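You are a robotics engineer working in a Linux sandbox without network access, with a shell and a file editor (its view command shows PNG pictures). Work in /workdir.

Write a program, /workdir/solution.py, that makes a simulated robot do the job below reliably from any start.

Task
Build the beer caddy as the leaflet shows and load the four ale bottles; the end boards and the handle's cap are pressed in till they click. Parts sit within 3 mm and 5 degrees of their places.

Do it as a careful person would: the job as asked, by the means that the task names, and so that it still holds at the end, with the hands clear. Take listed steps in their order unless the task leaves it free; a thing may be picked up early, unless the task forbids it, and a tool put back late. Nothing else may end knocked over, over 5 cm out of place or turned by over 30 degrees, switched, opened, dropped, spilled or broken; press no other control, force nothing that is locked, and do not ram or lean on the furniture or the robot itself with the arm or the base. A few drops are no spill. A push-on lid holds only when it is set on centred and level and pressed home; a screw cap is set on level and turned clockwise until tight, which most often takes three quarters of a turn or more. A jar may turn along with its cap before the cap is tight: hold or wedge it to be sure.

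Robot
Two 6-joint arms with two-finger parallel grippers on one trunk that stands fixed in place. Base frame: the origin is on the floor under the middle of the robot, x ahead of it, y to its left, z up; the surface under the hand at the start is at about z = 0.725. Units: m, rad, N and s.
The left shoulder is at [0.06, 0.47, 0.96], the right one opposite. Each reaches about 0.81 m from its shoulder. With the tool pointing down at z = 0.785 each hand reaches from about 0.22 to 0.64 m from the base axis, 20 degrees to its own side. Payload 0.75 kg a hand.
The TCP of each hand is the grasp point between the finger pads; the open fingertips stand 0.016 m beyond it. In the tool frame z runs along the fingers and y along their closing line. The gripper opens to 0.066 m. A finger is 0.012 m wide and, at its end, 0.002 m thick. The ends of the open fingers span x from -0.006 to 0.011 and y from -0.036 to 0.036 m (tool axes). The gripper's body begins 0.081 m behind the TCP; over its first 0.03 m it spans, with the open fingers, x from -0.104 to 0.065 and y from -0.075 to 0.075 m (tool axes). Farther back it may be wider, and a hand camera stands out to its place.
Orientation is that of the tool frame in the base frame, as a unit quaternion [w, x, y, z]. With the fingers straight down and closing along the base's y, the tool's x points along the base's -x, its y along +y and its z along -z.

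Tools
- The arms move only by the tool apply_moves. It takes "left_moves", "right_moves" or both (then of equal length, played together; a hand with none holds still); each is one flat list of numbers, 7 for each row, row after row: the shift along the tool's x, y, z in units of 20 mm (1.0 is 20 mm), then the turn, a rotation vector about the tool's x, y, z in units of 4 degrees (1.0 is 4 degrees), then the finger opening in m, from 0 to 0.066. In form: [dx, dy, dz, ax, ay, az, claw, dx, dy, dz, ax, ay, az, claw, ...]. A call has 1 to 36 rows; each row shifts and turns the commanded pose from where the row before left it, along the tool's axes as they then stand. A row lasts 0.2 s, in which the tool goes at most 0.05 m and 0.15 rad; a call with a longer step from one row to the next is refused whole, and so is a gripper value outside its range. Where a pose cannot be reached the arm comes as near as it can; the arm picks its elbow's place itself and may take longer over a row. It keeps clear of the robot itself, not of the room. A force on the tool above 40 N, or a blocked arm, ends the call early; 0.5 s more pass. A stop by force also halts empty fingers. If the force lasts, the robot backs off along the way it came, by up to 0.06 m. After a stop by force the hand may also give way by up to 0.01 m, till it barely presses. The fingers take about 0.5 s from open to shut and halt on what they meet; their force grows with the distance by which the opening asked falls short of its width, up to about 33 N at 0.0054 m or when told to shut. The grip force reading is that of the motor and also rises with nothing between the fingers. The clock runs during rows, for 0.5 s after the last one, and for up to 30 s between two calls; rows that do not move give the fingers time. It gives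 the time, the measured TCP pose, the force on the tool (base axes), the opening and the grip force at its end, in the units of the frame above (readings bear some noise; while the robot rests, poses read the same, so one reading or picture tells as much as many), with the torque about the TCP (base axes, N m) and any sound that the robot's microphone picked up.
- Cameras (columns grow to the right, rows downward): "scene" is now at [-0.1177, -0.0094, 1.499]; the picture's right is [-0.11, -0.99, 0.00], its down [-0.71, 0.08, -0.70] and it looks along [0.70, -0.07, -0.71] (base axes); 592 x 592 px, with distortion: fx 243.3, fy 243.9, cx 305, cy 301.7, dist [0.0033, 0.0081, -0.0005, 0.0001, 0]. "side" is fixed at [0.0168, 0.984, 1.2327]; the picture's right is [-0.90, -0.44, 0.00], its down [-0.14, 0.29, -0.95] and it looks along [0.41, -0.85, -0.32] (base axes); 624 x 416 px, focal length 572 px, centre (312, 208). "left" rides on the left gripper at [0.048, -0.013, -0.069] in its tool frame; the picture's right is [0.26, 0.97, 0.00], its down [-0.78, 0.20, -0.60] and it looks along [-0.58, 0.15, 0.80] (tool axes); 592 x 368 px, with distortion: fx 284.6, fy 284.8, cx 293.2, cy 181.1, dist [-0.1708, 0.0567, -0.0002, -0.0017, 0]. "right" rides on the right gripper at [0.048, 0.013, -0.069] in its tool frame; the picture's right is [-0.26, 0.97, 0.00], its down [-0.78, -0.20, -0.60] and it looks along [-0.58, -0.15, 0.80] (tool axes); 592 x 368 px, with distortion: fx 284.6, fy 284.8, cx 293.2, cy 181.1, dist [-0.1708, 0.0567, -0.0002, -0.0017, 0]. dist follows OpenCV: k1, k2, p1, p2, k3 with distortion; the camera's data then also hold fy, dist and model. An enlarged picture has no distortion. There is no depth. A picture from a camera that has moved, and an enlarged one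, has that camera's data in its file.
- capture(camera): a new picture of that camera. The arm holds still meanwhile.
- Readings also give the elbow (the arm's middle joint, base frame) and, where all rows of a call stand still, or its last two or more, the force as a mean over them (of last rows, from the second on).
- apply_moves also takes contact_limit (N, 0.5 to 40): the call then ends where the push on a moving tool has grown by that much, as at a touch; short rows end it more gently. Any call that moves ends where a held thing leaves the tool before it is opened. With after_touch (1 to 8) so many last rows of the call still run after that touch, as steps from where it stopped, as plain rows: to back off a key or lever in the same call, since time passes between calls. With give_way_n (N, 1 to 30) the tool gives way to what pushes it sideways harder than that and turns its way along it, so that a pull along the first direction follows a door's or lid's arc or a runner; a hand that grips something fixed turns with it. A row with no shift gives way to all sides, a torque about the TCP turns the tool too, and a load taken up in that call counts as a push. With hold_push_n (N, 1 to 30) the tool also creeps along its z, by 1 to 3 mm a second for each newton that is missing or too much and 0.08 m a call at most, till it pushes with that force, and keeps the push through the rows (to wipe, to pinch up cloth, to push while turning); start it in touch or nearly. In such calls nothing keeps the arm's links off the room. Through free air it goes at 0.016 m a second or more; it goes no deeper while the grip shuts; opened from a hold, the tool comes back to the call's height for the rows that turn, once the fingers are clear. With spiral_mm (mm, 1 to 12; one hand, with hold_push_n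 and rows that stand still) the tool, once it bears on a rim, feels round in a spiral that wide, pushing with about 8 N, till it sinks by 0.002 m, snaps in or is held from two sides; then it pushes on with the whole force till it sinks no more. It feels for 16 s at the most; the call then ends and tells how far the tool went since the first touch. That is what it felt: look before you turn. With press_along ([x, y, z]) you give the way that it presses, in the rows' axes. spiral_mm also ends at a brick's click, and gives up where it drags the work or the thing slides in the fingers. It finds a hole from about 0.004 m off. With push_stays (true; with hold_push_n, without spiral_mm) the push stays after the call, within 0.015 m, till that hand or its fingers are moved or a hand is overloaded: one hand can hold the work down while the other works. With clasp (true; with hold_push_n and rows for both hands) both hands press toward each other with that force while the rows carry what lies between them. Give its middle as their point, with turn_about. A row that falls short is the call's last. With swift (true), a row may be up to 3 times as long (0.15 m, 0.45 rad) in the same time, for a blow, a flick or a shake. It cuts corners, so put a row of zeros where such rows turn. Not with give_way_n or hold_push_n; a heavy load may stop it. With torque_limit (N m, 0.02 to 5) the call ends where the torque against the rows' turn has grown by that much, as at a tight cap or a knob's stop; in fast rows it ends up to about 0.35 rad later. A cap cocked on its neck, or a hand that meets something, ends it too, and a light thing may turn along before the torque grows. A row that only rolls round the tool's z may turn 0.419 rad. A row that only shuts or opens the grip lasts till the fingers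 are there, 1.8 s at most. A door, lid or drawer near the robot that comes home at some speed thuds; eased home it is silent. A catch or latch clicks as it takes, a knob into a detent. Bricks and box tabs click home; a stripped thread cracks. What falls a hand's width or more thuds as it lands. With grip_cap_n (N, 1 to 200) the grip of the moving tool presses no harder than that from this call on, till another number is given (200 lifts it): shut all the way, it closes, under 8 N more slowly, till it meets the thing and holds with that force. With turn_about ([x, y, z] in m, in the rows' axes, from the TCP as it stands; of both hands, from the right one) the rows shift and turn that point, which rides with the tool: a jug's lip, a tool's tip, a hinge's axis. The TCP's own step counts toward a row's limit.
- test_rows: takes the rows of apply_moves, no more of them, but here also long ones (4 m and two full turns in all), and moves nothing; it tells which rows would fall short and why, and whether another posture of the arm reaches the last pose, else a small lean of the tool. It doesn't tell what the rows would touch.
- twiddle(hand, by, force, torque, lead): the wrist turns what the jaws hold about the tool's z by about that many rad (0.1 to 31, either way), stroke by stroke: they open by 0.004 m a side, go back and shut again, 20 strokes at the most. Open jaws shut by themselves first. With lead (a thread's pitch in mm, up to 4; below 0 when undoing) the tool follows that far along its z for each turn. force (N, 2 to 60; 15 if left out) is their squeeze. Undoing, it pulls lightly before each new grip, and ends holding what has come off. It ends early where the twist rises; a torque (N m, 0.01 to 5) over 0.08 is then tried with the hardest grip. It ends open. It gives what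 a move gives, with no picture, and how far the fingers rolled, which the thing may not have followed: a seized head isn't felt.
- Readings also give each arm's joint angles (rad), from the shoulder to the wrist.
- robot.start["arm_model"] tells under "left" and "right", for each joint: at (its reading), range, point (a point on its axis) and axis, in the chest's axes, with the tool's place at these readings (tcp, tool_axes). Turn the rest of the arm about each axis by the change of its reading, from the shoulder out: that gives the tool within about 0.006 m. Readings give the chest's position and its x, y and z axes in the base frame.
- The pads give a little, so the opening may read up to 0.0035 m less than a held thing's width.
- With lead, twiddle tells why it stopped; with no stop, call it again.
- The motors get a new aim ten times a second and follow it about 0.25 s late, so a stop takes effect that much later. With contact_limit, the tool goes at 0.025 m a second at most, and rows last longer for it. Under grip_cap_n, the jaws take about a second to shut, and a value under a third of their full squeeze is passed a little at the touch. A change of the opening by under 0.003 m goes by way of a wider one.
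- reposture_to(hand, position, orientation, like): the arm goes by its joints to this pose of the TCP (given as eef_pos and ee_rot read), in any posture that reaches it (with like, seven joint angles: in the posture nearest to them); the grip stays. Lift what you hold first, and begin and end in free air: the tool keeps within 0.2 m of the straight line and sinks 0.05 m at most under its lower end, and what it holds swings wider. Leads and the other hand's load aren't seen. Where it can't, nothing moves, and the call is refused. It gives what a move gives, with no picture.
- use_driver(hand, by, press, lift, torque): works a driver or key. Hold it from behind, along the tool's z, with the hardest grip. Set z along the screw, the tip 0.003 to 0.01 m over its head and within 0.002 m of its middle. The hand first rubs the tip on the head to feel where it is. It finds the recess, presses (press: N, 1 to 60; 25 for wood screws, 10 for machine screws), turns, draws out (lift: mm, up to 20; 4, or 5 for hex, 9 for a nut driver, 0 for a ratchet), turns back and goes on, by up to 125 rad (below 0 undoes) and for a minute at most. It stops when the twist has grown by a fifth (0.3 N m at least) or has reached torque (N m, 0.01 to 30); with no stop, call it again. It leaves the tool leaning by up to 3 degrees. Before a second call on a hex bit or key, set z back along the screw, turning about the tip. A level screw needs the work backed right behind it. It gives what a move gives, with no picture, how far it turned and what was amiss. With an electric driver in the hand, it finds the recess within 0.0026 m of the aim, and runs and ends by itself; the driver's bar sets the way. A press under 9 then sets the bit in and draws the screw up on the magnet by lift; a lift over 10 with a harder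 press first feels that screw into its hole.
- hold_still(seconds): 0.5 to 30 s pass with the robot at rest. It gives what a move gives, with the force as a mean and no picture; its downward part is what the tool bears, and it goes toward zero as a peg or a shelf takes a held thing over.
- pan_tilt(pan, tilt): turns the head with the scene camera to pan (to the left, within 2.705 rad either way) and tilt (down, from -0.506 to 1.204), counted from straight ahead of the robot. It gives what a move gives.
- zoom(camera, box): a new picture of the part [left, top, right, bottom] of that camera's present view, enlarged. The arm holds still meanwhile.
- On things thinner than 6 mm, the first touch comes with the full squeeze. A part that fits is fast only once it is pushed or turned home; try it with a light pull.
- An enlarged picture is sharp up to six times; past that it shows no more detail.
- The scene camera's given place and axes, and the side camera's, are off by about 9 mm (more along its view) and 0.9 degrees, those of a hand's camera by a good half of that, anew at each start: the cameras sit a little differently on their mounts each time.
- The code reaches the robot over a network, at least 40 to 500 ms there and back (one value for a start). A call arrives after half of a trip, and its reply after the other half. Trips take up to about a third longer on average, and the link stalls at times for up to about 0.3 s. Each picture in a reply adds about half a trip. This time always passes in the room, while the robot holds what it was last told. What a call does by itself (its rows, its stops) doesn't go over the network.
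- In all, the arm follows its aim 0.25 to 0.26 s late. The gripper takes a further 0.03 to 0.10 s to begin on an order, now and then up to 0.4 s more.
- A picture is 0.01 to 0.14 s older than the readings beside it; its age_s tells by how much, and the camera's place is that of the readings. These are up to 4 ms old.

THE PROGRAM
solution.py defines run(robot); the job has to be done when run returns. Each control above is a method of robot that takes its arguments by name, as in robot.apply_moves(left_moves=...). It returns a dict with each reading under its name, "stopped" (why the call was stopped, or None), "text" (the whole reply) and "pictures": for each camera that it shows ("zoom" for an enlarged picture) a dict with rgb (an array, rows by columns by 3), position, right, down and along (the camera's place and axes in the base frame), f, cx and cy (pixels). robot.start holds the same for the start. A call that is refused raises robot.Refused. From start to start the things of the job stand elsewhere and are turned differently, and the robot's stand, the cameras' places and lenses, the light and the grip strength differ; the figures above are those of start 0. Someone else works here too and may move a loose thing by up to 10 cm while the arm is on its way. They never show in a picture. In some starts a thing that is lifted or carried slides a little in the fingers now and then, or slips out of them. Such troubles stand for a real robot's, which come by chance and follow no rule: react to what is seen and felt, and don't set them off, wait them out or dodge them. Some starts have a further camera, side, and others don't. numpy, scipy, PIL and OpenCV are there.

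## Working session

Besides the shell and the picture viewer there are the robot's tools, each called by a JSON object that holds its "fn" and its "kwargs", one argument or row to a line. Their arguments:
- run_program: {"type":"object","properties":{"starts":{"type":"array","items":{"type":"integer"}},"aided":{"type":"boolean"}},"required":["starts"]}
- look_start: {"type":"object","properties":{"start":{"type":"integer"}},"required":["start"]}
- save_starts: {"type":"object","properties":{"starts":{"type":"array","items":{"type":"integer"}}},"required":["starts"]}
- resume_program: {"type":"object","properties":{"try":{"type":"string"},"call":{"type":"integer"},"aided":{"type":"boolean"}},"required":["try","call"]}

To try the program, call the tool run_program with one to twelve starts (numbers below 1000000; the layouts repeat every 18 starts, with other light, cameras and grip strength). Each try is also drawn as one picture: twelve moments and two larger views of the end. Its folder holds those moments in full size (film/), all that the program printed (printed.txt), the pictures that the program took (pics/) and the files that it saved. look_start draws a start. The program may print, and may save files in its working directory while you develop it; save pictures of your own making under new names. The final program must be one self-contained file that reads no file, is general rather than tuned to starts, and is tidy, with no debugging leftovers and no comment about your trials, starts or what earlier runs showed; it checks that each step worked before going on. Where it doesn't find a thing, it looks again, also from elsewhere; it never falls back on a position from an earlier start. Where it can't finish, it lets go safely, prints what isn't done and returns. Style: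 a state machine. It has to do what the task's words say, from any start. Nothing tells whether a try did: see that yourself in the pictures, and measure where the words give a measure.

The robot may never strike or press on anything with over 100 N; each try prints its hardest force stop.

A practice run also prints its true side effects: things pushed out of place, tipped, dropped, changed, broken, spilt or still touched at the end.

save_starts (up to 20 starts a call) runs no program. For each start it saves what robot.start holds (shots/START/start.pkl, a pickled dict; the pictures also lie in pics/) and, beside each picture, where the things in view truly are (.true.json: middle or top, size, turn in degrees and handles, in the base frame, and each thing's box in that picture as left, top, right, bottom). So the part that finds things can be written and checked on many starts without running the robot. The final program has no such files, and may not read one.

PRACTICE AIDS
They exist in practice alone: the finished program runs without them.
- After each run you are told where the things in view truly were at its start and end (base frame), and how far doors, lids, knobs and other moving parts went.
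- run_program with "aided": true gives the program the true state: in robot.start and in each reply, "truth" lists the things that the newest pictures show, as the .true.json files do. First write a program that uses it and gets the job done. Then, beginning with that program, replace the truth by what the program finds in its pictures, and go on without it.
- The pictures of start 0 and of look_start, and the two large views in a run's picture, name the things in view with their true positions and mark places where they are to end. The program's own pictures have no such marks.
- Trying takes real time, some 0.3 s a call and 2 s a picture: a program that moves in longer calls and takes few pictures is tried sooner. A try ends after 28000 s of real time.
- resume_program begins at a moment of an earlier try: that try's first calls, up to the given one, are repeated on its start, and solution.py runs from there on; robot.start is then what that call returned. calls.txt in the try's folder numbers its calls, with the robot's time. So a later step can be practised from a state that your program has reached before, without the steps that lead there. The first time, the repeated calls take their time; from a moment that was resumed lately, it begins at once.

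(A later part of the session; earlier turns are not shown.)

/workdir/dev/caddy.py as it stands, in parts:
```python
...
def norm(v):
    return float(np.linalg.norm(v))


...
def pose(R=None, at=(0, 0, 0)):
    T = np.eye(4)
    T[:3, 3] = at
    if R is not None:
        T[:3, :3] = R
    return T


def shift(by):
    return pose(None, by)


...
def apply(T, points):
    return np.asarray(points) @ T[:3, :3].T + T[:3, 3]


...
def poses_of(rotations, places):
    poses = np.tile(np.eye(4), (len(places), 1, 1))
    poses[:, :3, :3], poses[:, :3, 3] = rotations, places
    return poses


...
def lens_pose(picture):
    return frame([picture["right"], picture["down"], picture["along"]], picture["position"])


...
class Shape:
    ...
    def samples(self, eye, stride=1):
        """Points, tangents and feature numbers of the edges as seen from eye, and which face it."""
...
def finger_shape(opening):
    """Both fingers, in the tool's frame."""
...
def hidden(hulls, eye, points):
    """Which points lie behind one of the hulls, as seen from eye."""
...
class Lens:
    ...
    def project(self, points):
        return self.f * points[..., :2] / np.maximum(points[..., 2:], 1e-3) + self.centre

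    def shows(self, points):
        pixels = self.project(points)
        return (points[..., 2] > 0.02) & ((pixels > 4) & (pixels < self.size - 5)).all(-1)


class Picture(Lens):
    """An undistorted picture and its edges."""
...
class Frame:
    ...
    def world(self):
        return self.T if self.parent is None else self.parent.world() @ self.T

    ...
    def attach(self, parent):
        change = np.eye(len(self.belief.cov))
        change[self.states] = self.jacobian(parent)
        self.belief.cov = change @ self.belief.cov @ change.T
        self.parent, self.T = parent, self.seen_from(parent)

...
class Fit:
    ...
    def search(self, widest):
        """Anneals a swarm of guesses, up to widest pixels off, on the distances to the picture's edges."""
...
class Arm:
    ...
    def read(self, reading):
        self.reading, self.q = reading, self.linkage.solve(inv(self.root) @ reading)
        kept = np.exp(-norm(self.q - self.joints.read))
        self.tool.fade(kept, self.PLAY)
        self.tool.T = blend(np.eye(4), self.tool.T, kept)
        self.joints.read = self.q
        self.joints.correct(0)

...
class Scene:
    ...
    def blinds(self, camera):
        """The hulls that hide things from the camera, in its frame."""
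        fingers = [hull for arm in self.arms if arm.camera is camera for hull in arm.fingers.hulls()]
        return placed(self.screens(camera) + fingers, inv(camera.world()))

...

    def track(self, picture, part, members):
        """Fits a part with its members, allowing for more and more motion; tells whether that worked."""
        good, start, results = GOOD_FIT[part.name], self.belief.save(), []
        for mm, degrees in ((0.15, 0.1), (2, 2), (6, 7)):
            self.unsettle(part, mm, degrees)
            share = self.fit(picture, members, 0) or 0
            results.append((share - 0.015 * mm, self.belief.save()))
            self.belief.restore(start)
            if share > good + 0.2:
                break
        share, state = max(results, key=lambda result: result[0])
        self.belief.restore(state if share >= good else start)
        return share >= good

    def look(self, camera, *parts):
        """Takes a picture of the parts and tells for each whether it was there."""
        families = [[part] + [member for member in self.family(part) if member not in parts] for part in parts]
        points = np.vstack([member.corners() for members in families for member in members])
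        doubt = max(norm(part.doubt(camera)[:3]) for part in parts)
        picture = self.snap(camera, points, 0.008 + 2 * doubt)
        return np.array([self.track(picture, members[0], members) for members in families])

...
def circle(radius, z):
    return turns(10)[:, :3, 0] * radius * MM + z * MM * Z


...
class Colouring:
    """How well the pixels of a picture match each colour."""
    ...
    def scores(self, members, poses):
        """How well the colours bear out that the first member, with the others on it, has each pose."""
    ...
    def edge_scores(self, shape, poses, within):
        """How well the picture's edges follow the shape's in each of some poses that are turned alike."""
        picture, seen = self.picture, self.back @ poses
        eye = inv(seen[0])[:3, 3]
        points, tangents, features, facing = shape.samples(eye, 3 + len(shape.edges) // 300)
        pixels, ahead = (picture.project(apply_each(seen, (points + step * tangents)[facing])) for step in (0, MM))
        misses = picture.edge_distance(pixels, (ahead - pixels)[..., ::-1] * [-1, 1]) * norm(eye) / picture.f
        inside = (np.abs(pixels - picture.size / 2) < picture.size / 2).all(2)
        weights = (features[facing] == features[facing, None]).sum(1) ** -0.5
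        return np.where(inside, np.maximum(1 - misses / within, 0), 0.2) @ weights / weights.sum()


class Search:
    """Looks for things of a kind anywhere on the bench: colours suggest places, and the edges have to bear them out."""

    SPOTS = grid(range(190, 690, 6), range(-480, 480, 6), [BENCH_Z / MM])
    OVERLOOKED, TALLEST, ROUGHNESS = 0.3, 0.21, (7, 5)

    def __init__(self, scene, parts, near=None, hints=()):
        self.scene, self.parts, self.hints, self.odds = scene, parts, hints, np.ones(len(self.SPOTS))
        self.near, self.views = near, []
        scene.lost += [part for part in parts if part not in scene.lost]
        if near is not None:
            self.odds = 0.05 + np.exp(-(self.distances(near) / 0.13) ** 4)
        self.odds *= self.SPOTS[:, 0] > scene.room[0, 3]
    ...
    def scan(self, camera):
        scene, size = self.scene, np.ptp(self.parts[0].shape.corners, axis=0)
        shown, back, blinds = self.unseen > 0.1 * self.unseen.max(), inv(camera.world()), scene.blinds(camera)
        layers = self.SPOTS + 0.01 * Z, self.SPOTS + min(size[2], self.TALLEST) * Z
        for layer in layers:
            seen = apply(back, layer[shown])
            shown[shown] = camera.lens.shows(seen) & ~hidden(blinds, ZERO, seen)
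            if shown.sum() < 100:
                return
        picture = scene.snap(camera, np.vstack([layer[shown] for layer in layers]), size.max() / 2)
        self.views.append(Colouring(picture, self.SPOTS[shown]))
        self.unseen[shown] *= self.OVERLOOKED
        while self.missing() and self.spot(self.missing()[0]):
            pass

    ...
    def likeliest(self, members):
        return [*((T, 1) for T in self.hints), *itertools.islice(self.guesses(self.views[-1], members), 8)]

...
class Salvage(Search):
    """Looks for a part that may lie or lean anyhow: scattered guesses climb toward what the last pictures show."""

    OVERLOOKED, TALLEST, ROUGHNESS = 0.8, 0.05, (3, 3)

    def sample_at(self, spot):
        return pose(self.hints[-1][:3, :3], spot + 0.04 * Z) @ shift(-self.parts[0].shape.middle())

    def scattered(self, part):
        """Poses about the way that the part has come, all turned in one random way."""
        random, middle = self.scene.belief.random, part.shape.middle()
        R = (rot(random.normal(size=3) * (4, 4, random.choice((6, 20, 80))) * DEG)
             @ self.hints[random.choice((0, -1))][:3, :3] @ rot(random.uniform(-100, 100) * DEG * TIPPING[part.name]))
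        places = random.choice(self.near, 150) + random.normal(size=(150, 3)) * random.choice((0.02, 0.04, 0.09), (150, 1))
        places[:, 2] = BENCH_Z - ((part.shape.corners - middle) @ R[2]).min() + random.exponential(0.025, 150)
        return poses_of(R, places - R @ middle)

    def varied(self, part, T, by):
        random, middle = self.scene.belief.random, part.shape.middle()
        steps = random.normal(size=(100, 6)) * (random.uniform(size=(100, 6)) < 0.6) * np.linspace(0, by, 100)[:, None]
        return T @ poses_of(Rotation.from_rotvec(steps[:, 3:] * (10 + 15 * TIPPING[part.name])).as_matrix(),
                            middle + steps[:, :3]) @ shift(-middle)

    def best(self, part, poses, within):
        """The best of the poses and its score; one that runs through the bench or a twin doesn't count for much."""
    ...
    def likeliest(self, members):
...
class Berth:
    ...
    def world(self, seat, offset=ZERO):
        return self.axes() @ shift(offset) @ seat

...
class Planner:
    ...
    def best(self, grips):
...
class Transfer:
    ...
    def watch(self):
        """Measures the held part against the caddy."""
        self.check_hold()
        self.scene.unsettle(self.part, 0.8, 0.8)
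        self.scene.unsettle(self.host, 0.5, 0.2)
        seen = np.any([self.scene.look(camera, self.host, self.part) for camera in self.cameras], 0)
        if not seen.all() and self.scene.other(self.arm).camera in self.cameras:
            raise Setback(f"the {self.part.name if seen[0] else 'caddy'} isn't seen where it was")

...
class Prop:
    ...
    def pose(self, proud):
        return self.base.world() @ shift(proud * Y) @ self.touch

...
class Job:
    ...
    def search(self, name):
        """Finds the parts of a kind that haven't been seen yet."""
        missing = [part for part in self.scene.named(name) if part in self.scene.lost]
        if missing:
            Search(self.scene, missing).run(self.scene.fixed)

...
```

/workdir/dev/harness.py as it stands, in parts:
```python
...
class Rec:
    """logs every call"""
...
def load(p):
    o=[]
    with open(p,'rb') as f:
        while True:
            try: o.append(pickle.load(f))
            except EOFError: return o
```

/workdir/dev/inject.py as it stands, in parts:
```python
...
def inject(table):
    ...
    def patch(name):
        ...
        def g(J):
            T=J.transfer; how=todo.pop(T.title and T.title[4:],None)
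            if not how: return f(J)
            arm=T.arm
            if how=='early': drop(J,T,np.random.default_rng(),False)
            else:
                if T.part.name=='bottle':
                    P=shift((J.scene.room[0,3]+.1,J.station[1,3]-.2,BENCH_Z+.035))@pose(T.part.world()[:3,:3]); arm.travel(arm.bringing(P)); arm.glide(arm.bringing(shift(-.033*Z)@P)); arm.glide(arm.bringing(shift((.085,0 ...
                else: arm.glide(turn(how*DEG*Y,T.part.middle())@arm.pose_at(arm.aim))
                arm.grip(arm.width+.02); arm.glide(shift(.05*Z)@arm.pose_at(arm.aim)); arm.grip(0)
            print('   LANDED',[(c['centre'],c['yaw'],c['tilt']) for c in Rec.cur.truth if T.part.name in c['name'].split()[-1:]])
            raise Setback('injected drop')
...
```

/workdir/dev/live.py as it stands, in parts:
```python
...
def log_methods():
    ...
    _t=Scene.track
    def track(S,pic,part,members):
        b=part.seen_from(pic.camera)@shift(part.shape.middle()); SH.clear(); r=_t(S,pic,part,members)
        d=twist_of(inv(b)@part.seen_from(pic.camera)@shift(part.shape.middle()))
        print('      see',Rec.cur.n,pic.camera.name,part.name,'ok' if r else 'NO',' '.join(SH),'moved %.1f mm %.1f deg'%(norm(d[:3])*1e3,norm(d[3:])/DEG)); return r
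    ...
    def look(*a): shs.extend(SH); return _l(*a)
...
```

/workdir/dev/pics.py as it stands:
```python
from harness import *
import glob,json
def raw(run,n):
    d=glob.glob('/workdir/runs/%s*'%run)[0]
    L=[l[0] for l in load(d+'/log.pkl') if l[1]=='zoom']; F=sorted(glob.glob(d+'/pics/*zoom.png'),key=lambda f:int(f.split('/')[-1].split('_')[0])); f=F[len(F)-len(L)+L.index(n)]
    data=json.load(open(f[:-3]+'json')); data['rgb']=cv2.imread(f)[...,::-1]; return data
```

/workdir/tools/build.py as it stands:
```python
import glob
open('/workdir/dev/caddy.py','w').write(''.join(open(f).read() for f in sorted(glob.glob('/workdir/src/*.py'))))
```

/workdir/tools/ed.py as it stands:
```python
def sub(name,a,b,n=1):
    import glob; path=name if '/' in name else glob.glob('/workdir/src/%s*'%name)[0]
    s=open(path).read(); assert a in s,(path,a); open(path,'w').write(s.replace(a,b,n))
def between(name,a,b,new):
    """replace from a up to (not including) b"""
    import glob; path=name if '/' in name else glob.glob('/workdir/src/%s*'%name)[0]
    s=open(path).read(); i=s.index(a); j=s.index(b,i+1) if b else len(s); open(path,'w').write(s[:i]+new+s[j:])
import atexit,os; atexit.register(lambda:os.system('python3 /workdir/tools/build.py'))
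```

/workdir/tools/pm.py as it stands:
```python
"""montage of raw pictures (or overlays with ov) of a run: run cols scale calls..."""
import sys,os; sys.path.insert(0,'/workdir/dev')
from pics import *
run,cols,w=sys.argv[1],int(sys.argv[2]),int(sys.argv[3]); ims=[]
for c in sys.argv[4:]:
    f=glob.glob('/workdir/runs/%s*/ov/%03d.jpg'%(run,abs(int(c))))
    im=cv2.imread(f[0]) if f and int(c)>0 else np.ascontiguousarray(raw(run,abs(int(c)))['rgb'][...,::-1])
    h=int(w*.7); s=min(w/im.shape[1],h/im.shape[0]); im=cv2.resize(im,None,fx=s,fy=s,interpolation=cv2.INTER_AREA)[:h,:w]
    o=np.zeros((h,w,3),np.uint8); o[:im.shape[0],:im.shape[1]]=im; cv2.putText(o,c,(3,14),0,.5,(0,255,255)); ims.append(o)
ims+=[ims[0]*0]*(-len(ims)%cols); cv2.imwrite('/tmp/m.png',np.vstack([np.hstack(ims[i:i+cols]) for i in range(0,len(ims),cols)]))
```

View /tmp/m.png

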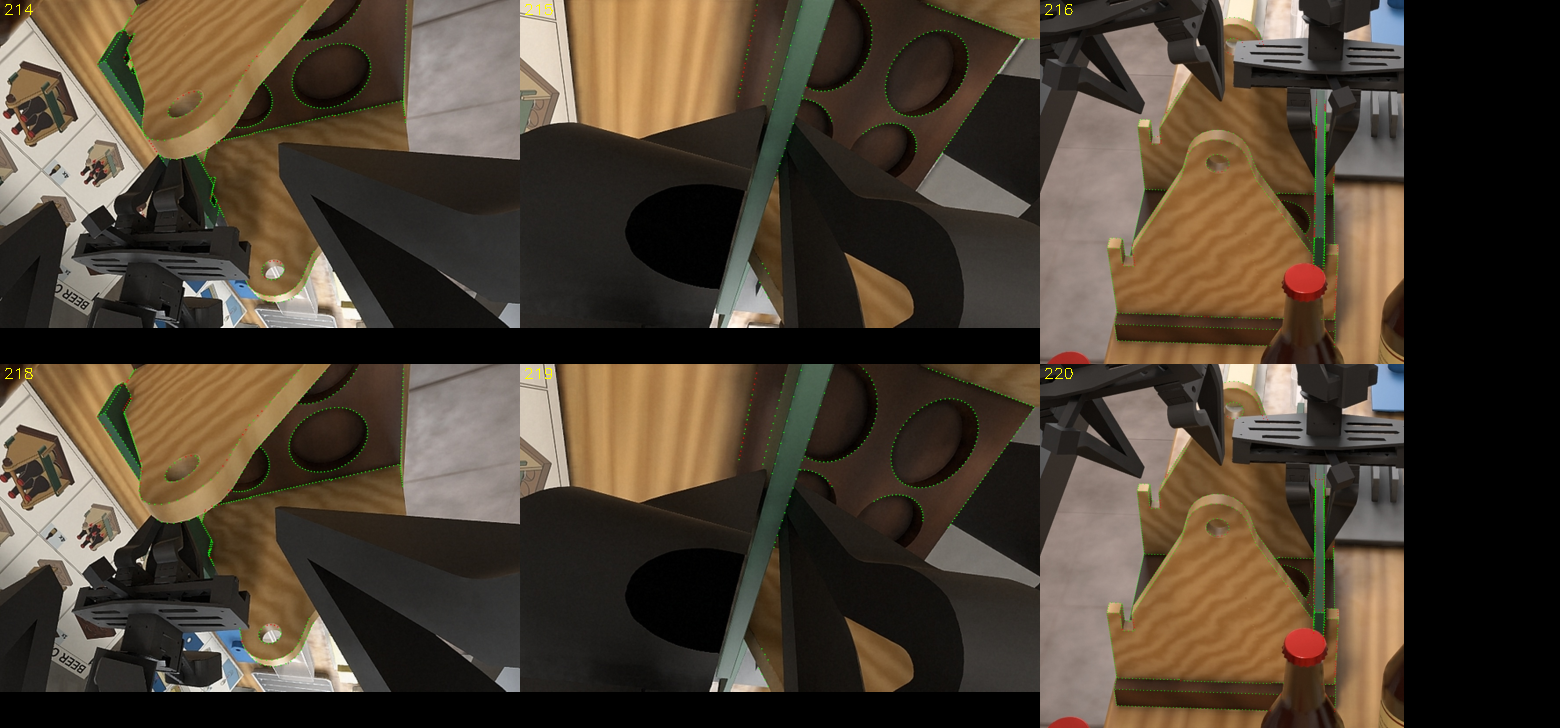

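```bash
cd /workdir/tools; cat > /tmp/e.py <<'E'
from ed import *
sub('g','def track(self, picture, part, members):','def track(self, picture, part, members, steady):')
sub('g','for mm, degrees in ((0.15, 0.1), (2, 2), (6, 7)):','for mm, degrees in ((0.15, 0.1), (1, 1)) if steady else ((0.15, 0.1), (2, 2), (6, 7)):')
sub('g','''    def look(self, camera, *parts):
        """Takes a picture of the parts and tells for each whether it was there."""''','''    def look(self, camera, *parts, steady=False):
        """Takes a picture of the parts and tells for each whether it was there; steady ones have just been seen."""''')
sub('g','members[0], members) for','members[0], members, steady) for')
sub('j','''        seen = np.any([self.scene.look(camera, self.host, self.part) for camera in self.cameras], 0)
''','''        seen = np.zeros(2, bool)
        for camera in self.cameras:
            seen |= self.scene.look(camera, self.host, self.part, steady=seen.all())
''')
sub('/workdir/dev/live.py','def track(S,pic,part,members):','def track(S,pic,part,members,st):'); sub('/workdir/dev/live.py','_t(S,pic,part,members)','_t(S,pic,part,members,st)')
E
PYTHONPATH=. python3 /tmp/e.py; cd ../dev;  python3 ../tools/pm.py 044_start90 4 400 -175 -177 -180 -187; cp /tmp/m.png /tmp/m1.png; python3 ../tools/pm.py 044_start93 4 400 -564 -566 -568 -570; python3 -c "
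import cv2,numpy as np; cv2.imwrite('/tmp/m.png',np.vstack([cv2.imread('/tmp/m1.png'),cv2.imread('/tmp/m.png')]))"
```

```text
(no output)
```

View /tmp/m.png

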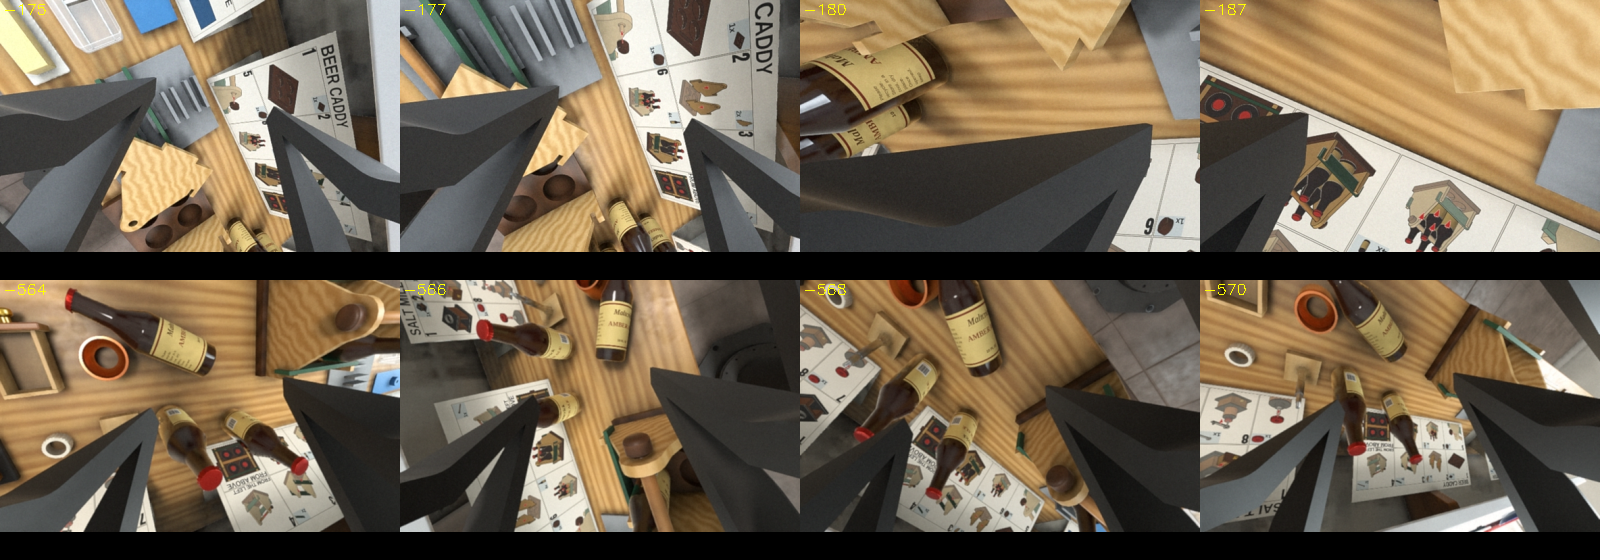

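```bash
cd /workdir/tools; cat > /tmp/e.py <<'E'
from ed import *
between('h','    def scattered(self, part)','    def varied','''    def scattered(self, part):
        """Poses about the way that the part has come, all toppled in one random way."""
        random, middle = self.scene.belief.random, part.shape.middle()
        before = self.hints[random.choice((0, -1))] @ random.choice(SYMMETRIES[part.name])
        R = (rot(random.normal(size=3) * (4, 4, random.choice((6, 20, 80))) * DEG) @ before[:3, :3]
             @ rot(min(random.uniform(0, 150), 90) * DEG * TIPPING[part.name]))
        places = (random.choice(self.near, 150) + (R - before[:3, :3]) @ middle
                  + random.normal(size=(150, 3)) * random.choice((0.02, 0.04, 0.09), (150, 1)))
        places[:, 2] = BENCH_Z - ((part.shape.corners - middle) @ R[2]).min() + random.exponential(0.025, 150)
        return poses_of(R, places - R @ middle)

''')
sub('h','OVERLOOKED, TALLEST, ROUGHNESS = 0.3, 0.21, (7, 5)','OVERLOOKED, TALLEST, BORDER, ROUGHNESS = 0.3, 0.21, 0, (7, 5)')
sub('h','OVERLOOKED, TALLEST, ROUGHNESS = 0.8, 0.05, (3, 3)','OVERLOOKED, TALLEST, BORDER, ROUGHNESS = 0.8, 0.05, 0.12, (3, 3)')
sub('h','size.max() / 2)','size.max() / 2 + self.BORDER)')
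sub('h','@ weights / weights.sum()','@ weights / (weights.sum() + 1e-9)')
E
PYTHONPATH=. python3 /tmp/e.py
cat > /workdir/dev/salv2.py <<'E'
from live import *
import pics
class R: n=0
for run,n0,ns,c in (('044_start90',None,(175,177,193),(.426,.065,.771)),('044_start90',None,(203,205,208),(.426,.065,.771)),('044_start93',556,(564,566,568),(.364,-.307,.755)),('044_start93',556,(566,568,570),(.364,-.307,.755)))[int(sys.argv[1])::2]:
    d='/workdir/runs/'+run; n0=n0 or re.search(r'RECOVER call (\d+)',open(d+'/log.txt').read())[1]
    Rec.cur=R; J=pickle.load(open(d+'/state_%s.pkl'%n0,'rb')); S=J.scene; T=J.transfer; part=T.part; part.attach(None); T.arm.held=None
    hints=[part.world(),T.origin]; way=np.linspace(*(apply(H,part.shape.middle()) for H in hints),5); Q=Salvage(S,[part],way,hints); L=load(d+'/log.pkl')
    for n in ns:
        data=pics.raw(run,n); arm=getattr(S,[l[2]['camera'] for l in L if l[0]==n][0]); arm.read(lens_pose(data)@inv(arm.mount)); pic=Picture(data,arm.camera); R.n=n; arm.fingers.shape=finger_shape(.066)
        seen=apply(inv(arm.camera.world()),Q.SPOTS); shown=pic.shows(seen)&~hidden(S.blinds(arm.camera),ZERO,seen)&(Q.unseen>.1); Q.views.append(Colouring(pic,Q.SPOTS[shown]))
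    print(run,way[[0,-1]].ravel(),[('e%.0f s%.2f'%(norm(apply(P,part.shape.middle())-c)*1e3,sc)) for P,sc in (Q.likeliest([part])[0] for _ in range(3))])
E
(cd /tmp/w1; python3 /workdir/dev/salv2.py 0 > o 2>&1) & (cd /tmp/w2; python3 /workdir/dev/salv2.py 1 > o 2>&1); wait; cat /tmp/w1/o /tmp/w2/o
```

```text
044_start90 [0.52 0.13 0.92 0.58 0.21 0.84] ['e178 s0.67', 'e182 s0.70', 'e183 s0.73']
044_start93 [ 0.43 -0.19  0.95  0.44 -0.2   0.83] ['e11 s0.77', 'e11 s0.79', 'e11 s0.77']
044_start90 [0.52 0.13 0.92 0.58 0.21 0.84] ['e238 s0.58', 'e239 s0.60', 'e237 s0.56']
044_start93 [ 0.43 -0.19  0.95  0.44 -0.2   0.83] ['e11 s0.70', 'e11 s0.70', 'e11 s0.70']
```

```bash
cd /workdir/dev; cat >> salv2.py <<'E'
    if part.name=='board':
        for yaw in (-15,15):
            P=pose(rot(yaw*DEG*Z)@rot(-99*DEG*Y)@rot(np.pi/2*Z),c)@shift(-part.shape.middle()); o=[]
            for w in np.geomspace(.014,.003,10): P,sc=Q.best(part,Q.varied(part,P,w),w); o.append(sc)
            print('  true',np.array(o),(apply(P,part.shape.middle())-c)*1e3,[v.edge_scores(part.shape,P[None],.003).round(2)[0] for v in Q.views],[v.scores([part],P[None]).round(2)[0] for v in Q.views])
        print('  initial',np.sort([Q.best(part,Q.scattered(part),.014)[1] for _ in range(250)])[::-25])
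        break
E
sed -i 's/for _ in range(3))\])/for _ in range(int(os.environ.get("N",3))))])/' salv2.py; cd /tmp/w1; N=0 python3 /workdir/dev/salv2.py 0;  N=0 python3 /workdir/dev/salv2.py 1
```

```text
044_start90 [0.52 0.13 0.92 0.58 0.21 0.84] []
  true [0.48 0.47 0.46 0.47 0.45 0.42 0.4  0.38 0.37 0.36] [ 31.85 -22.83  11.  ] [np.float64(0.17), np.float64(0.19), np.float64(0.2)] [np.float64(0.7), np.float64(0.41), np.float64(0.2)]
  true [0.53 0.51 0.49 0.46 0.44 0.41 0.39 0.37 0.35 0.32] [ 3.6  -7.66  3.03] [np.float64(0.2), np.float64(0.2), np.float64(0.17)] [np.float64(0.62), np.float64(0.12), np.float64(0.25)]
  initial [0.86 0.68 0.64 0.61 0.6  0.58 0.57 0.55 0.54 0.52]
044_start90 [0.52 0.13 0.92 0.58 0.21 0.84] []
  true [0.35 0.36 0.36 0.36 0.36 0.36 0.36 0.36 0.36 0.36] [35.63 -2.77  0.09] [np.float64(0.27), np.float64(0.2), np.float64(0.18)] [np.float64(0.64), np.float64(0.2), np.float64(0.2)]
  true [0.36 0.38 0.36 0.37 0.36 0.35 0.34 0.33 0.33 0.32] [29.36 -8.76  3.41] [np.float64(0.19), np.float64(0.2), np.float64(0.18)] [np.float64(0.58), np.float64(0.2), np.float64(0.2)]
  initial [0.68 0.59 0.56 0.54 0.52 0.5  0.49 0.47 0.45 0.43]
```

```bash
cd /workdir/dev; python3 - <<'E'
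s=open('salv2.py').read().replace("        print('  initial'","""        row=[]; P=pose(rot(-7*DEG*Z)@rot(-99*DEG*Y)@rot(np.pi/2*Z),c)@shift(-part.shape.middle())
        for v in Q.views[:2]:
            im=v.picture.rgb[...,::-1].copy(); p,_,_,f=part.shape.samples(inv(v.back@P)[:3,3]); im[v.picture._distances.min(0)==0]=(255,0,0)
            for q in v.picture.project(apply(v.back@P,p[f])): cv2.circle(im,tuple(np.int32(np.clip(q+.5,-1e4,1e4))),1,(0,0,255),-1)
            row.append(im)
        cv2.imwrite('/tmp/m.png',np.hstack(row)); break
        print('  initial'""")
open('salv2.py','w').write(s)
E
cd /tmp/w1; N=0 python3 /workdir/dev/salv2.py 0 | tail -1 | cut -c1-100
```

```text
  true [0.53 0.51 0.49 0.46 0.44 0.41 0.39 0.37 0.35 0.32] [ 3.6  -7.66  3.03] [np.float64(0.2), np.
```

View /tmp/m.png

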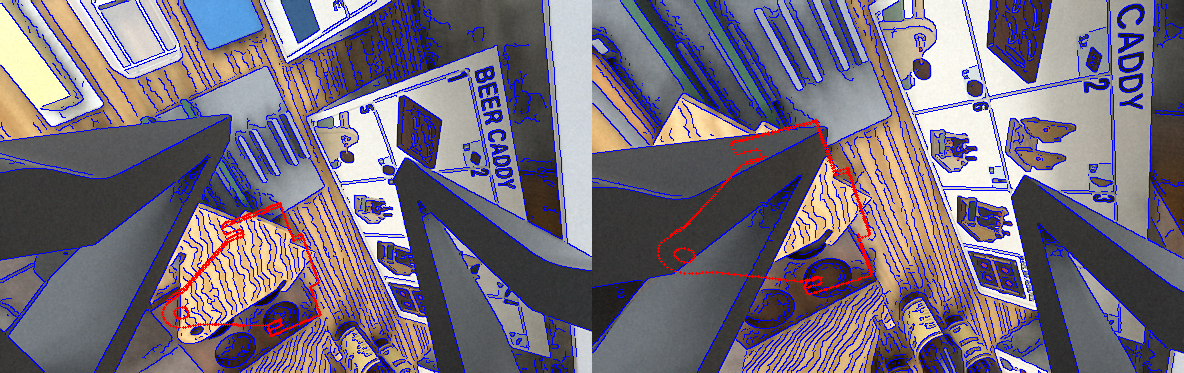

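```bash
cd /workdir; sed -i 's/J.scene.room\[0,3\]+.1,J.station\[1,3\]-.2,/J.scene.room[0,3]+.15-.1*how,J.station[1,3]-.21,/; s/shift((.085,0,-.042))/shift((.085*how,-.02,-.042))/' dev/inject.py
cat > solution.py <<'E'
import sys; sys.path.insert(0,'/workdir/dev')
from inject import *
def run(robot):
    inject({99:{'front right bottle':1},100:{'front right bottle':-1},102:{'front right bottle':1},103:{'front right bottle':-1}})
    go(robot,limit=3900,most=4)
E
python3 -c "import solution"
```

```text
(no output)
```

{"fn": "run_program", "kwargs": {
  "starts": [99,100,102,103],
  "aided": true
}}

```text
start 99: the program ran to its end; ended at 1639 s after 681 calls; force stops 0; side effects: none; picture: runs/045_start99/film.png
truly, at the start (base frame, m): caddy base middle [0.432, 0.051, 0.736], turned 0.0 degrees; caddy slat middle [0.397, 0.3, 0.753], turned -90.0 degrees; caddy slat middle [0.442, 0.3, 0.753], turned -90.0 degrees; caddy handle middle [0.342, 0.295, 0.751], turned 0.0 degrees; ale bottle middle [0.394, -0.127, 0.828], turned -68.0 degrees; ale bottle middle [0.383, -0.216, 0.828], turned -173.0 degrees; ale bottle middle [0.522, -0.099, 0.828], turned -67.0 degrees; ale bottle middle [0.539, -0.215, 0.828], turned -75.0 degrees; caddy end board middle [0.489, 0.3, 0.837], turned 0.0 degrees; caddy end board middle [0.539, 0.3, 0.837], turned 0.0 degrees; handle end cap middle [0.314, -0.174, 0.734], turned -6.0 degrees; parts rack middle [0.437, 0.3, 0.745], turned -90.0 degrees; mill hopper middle [0.39, -0.325, 0.752], turned -90.0 degrees; mill spindle middle [0.515, -0.33, 0.791], turned -90.0 degrees; leaflet middle [0.659, 0.07, 0.83], turned -90.0 degrees; whole butter stick middle [0.34, 0.5, 0.747], turned -90.0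 degrees
truly, at the end (base frame, m): caddy base middle [0.363, 0.041, 0.736], turned 93.0 degrees; caddy slat middle [0.442, 0.045, 0.807], turned -87.0 degrees; caddy slat middle [0.285, 0.038, 0.807], turned -87.0 degrees; caddy handle middle [0.363, 0.044, 0.918], turned 3.0 degrees; ale bottle middle [0.402, 0.077, 0.836], turned -33.0 degrees; ale bottle middle [0.406, 0.007, 0.836], turned -96.0 degrees; ale bottle middle [0.32, 0.074, 0.836], turned -35.0 degrees; ale bottle middle [0.323, 0.005, 0.836], turned -35.0 degrees; caddy end board middle [0.367, -0.041, 0.838], turned -87.0 degrees; caddy end board middle [0.36, 0.123, 0.838], turned 93.0 degrees; handle end cap middle [0.368, -0.056, 0.918], turned 3.0 degrees; mill hopper middle [0.39, -0.325, 0.752], turned -90.0 degrees; mill drawer middle [0.378, -0.42, 0.746], turned -90.0 degrees; mill spindle middle [0.515, -0.33, 0.791], turned -90.0 degrees; whole butter stick middle [0.34, 0.5, 0.747], turned -90.0 degrees; parts rack middle [0.436, 0.3, 0.745], turned -90.0 degrees
DONE 11

start 100: the program ran to its end; ended at 1482 s after 656 calls; force stops 0; side effects: none; picture: runs/045_start100/film.png
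truly, at the start (base frame, m): caddy base middle [0.471, 0.022, 0.736], turned -88.0 degrees; caddy slat middle [0.385, 0.242, 0.753], turned -88.0 degrees; caddy slat middle [0.43, 0.243, 0.753], turned -88.0 degrees; caddy handle middle [0.33, 0.235, 0.751], turned 2.0 degrees; ale bottle middle [0.319, -0.082, 0.828], turned -7.0 degrees; ale bottle middle [0.428, -0.273, 0.828], turned 172.0 degrees; ale bottle middle [0.394, -0.167, 0.828], turned 179.0 degrees; ale bottle middle [0.494, -0.139, 0.828], turned -176.0 degrees; caddy end board middle [0.477, 0.244, 0.837], turned 2.0 degrees; caddy end board middle [0.527, 0.246, 0.837], turned 2.0 degrees; handle end cap middle [0.321, -0.244, 0.734], turned -6.0 degrees; parts rack middle [0.425, 0.243, 0.745], turned -88.0 degrees; mill hopper middle [0.39, -0.375, 0.752], turned -90.0 degrees; mill spindle middle [0.515, -0.38, 0.791], turned -90.0 degrees; spindle rest middle [0.515, -0.38, 0.733], turned -90.0 degrees; leaflet middle [0.682, 0.03, 0.829], turned -90.0 degrees
truly, at the end (base frame, m): caddy base middle [0.363, 0.001, 0.736], turned -91.0 degrees; caddy slat middle [0.442, 0.0, 0.807], turned -91.0 degrees; caddy slat middle [0.284, 0.003, 0.807], turned -91.0 degrees; caddy handle middle [0.363, 0.001, 0.918], turned -1.0 degrees; ale bottle middle [0.32, -0.032, 0.836], turned -10.0 degrees; ale bottle middle [0.402, -0.035, 0.836], turned -142.0 degrees; ale bottle middle [0.405, 0.034, 0.836], turned -153.0 degrees; ale bottle middle [0.321, 0.037, 0.836], turned -136.0 degrees; caddy end board middle [0.361, -0.081, 0.838], turned 89.0 degrees; caddy end board middle [0.364, 0.083, 0.838], turned 89.0 degrees; handle end cap middle [0.361, -0.099, 0.918], turned -1.0 degrees;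 mill hopper middle [0.39, -0.375, 0.752], turned -90.0 degrees; whole butter stick middle [0.34, 0.45, 0.747], turned -90.0 degrees; mill spindle middle [0.515, -0.38, 0.791], turned -90.0 degrees; mill drawer middle [0.378, -0.47, 0.746], turned -90.0 degrees; butter board middle [0.34, 0.495, 0.728], turned -90.0 degrees
DONE 11

start 102: the program ran to its end; ended at 1655 s after 663 calls; force stops 0; side effects: none; picture: runs/045_start102/film.png
truly, at the start (base frame, m): caddy base middle [0.477, -0.053, 0.736], turned -94.0 degrees; caddy slat middle [0.382, 0.191, 0.753], turned -86.0 degrees; caddy slat middle [0.427, 0.194, 0.753], turned -86.0 degrees; caddy handle middle [0.327, 0.182, 0.751], turned 4.0 degrees; ale bottle middle [0.489, -0.211, 0.828], turned 178.0 degrees; ale bottle middle [0.368, -0.239, 0.828], turned -167.0 degrees; ale bottle middle [0.309, -0.114, 0.828], turned 149.0 degrees; ale bottle middle [0.582, -0.345, 0.828], turned -163.0 degrees; caddy end board middle [0.474, 0.197, 0.837], turned 4.0 degrees; caddy end board middle [0.524, 0.2, 0.837], turned 4.0 degrees; handle end cap middle [0.353, -0.328, 0.734], turned -139.0 degrees; mill hopper middle [0.39, -0.425, 0.752], turned -90.0 degrees; mill spindle middle [0.515, -0.43, 0.791], turned -90.0 degrees; parts rack middle [0.422, 0.193, 0.745], turned -86.0 degrees; steel mixing bowl middle [0.75, -0.22, 1.112], turned 90.0 degrees; spindle rest middle [0.515, -0.43, 0.733], turned -90.0 degrees
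truly, at the end (base frame, m): caddy base middle [0.362, -0.026, 0.736], turned -89.0 degrees; caddy slat middle [0.441, -0.025, 0.807], turned -89.0 degrees; caddy slat middle [0.283, -0.027, 0.807], turned -89.0 degrees; caddy handle middle [0.362, -0.025, 0.918], turned 1.0 degrees; ale bottle middle [0.404, -0.061, 0.836], turned -168.0 degrees; ale bottle middle [0.402, 0.009, 0.836], turned -77.0 degrees; ale bottle middle [0.319, 0.009, 0.836], turned 180.0 degrees; ale bottle middle [0.321, -0.062, 0.836], turned -157.0 degrees; caddy end board middle [0.364, -0.108, 0.838], turned -89.0 degrees; caddy end board middle [0.36, 0.056, 0.838], turned 91.0 degrees; handle end cap middle [0.364, -0.126, 0.918], turned -179.0 degrees; mill hopper middle [0.39, -0.425, 0.752], turned -90.0 degrees; whole butter stick middle [0.34, 0.4, 0.747], turned -90.0 degrees; mill spindle middle [0.515, -0.43, 0.791], turned -90.0 degrees; butter board middle [0.34, 0.445, 0.728], turned -90.0 degrees; half butter stick middle [0.34, 0.522, 0.747], turned -90.0 degrees
DONE 11

start 103: the program ran to its end; ended at 1618 s after 667 calls; force stops 0; side effects: none; picture: runs/045_start103/film.png
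truly, at the start (base frame, m): caddy base middle [0.483, -0.089, 0.736], turned -91.0 degrees; caddy slat middle [0.447, 0.15, 0.753], turned -90.0 degrees; caddy slat middle [0.492, 0.15, 0.753], turned -90.0 degrees; caddy handle middle [0.392, 0.145, 0.751], turned 0.0 degrees; ale bottle middle [0.46, -0.273, 0.828], turned -5.0 degrees; ale bottle middle [0.438, -0.362, 0.828], turned -123.0 degrees; ale bottle middle [0.564, -0.258, 0.828], turned -57.0 degrees; ale bottle middle [0.61, -0.396, 0.828], turned -89.0 degrees; caddy end board middle [0.539, 0.15, 0.837], turned 0.0 degrees; caddy end board middle [0.589, 0.15, 0.837], turned 0.0 degrees; handle end cap middle [0.341, -0.033, 0.734], turned -72.0 degrees; parts rack middle [0.487, 0.15, 0.745], turned -90.0 degrees; whole butter stick middle [0.39, 0.35, 0.747], turned -90.0 degrees; mill hopper middle [0.44, -0.475, 0.752], turned -90.0 degrees; butter board middle [0.39, 0.395, 0.728], turned -90.0 degrees; mill spindle middle [0.565, -0.48, 0.791], turned -90.0 degrees
truly, at the end (base frame, m): caddy base middle [0.405, -0.071, 0.736], turned -93.0 degrees; caddy slat middle [0.484, -0.075, 0.807], turned -93.0 degrees; caddy slat middle [0.326, -0.068, 0.807], turned -93.0 degrees; caddy handle middle [0.405, -0.07, 0.918], turned -3.0 degrees; ale bottle middle [0.446, -0.039, 0.836], turned 37.0 degrees; ale bottle middle [0.445, -0.109, 0.836], turned -95.0 degrees; ale bottle middle [0.364, -0.035, 0.836], turned -15.0 degrees; ale bottle middle [0.361, -0.106, 0.836], turned -62.0 degrees; caddy end board middle [0.401, -0.153, 0.838], turned -93.0 degrees; caddy end board middle [0.408, 0.01, 0.838], turned 88.0 degrees; handle end cap middle [0.4, -0.17, 0.918], turned -3.0 degrees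; whole butter stick middle [0.39, 0.35, 0.747], turned -90.0 degrees; half butter stick middle [0.39, 0.472, 0.747], turned -90.0 degrees; mill hopper middle [0.44, -0.475, 0.752], turned -90.0 degrees; butter board middle [0.39, 0.395, 0.728], turned -90.0 degrees; microwave dish middle [0.49, 0.395, 0.748], turned -90.0 degrees
DONE 11
```

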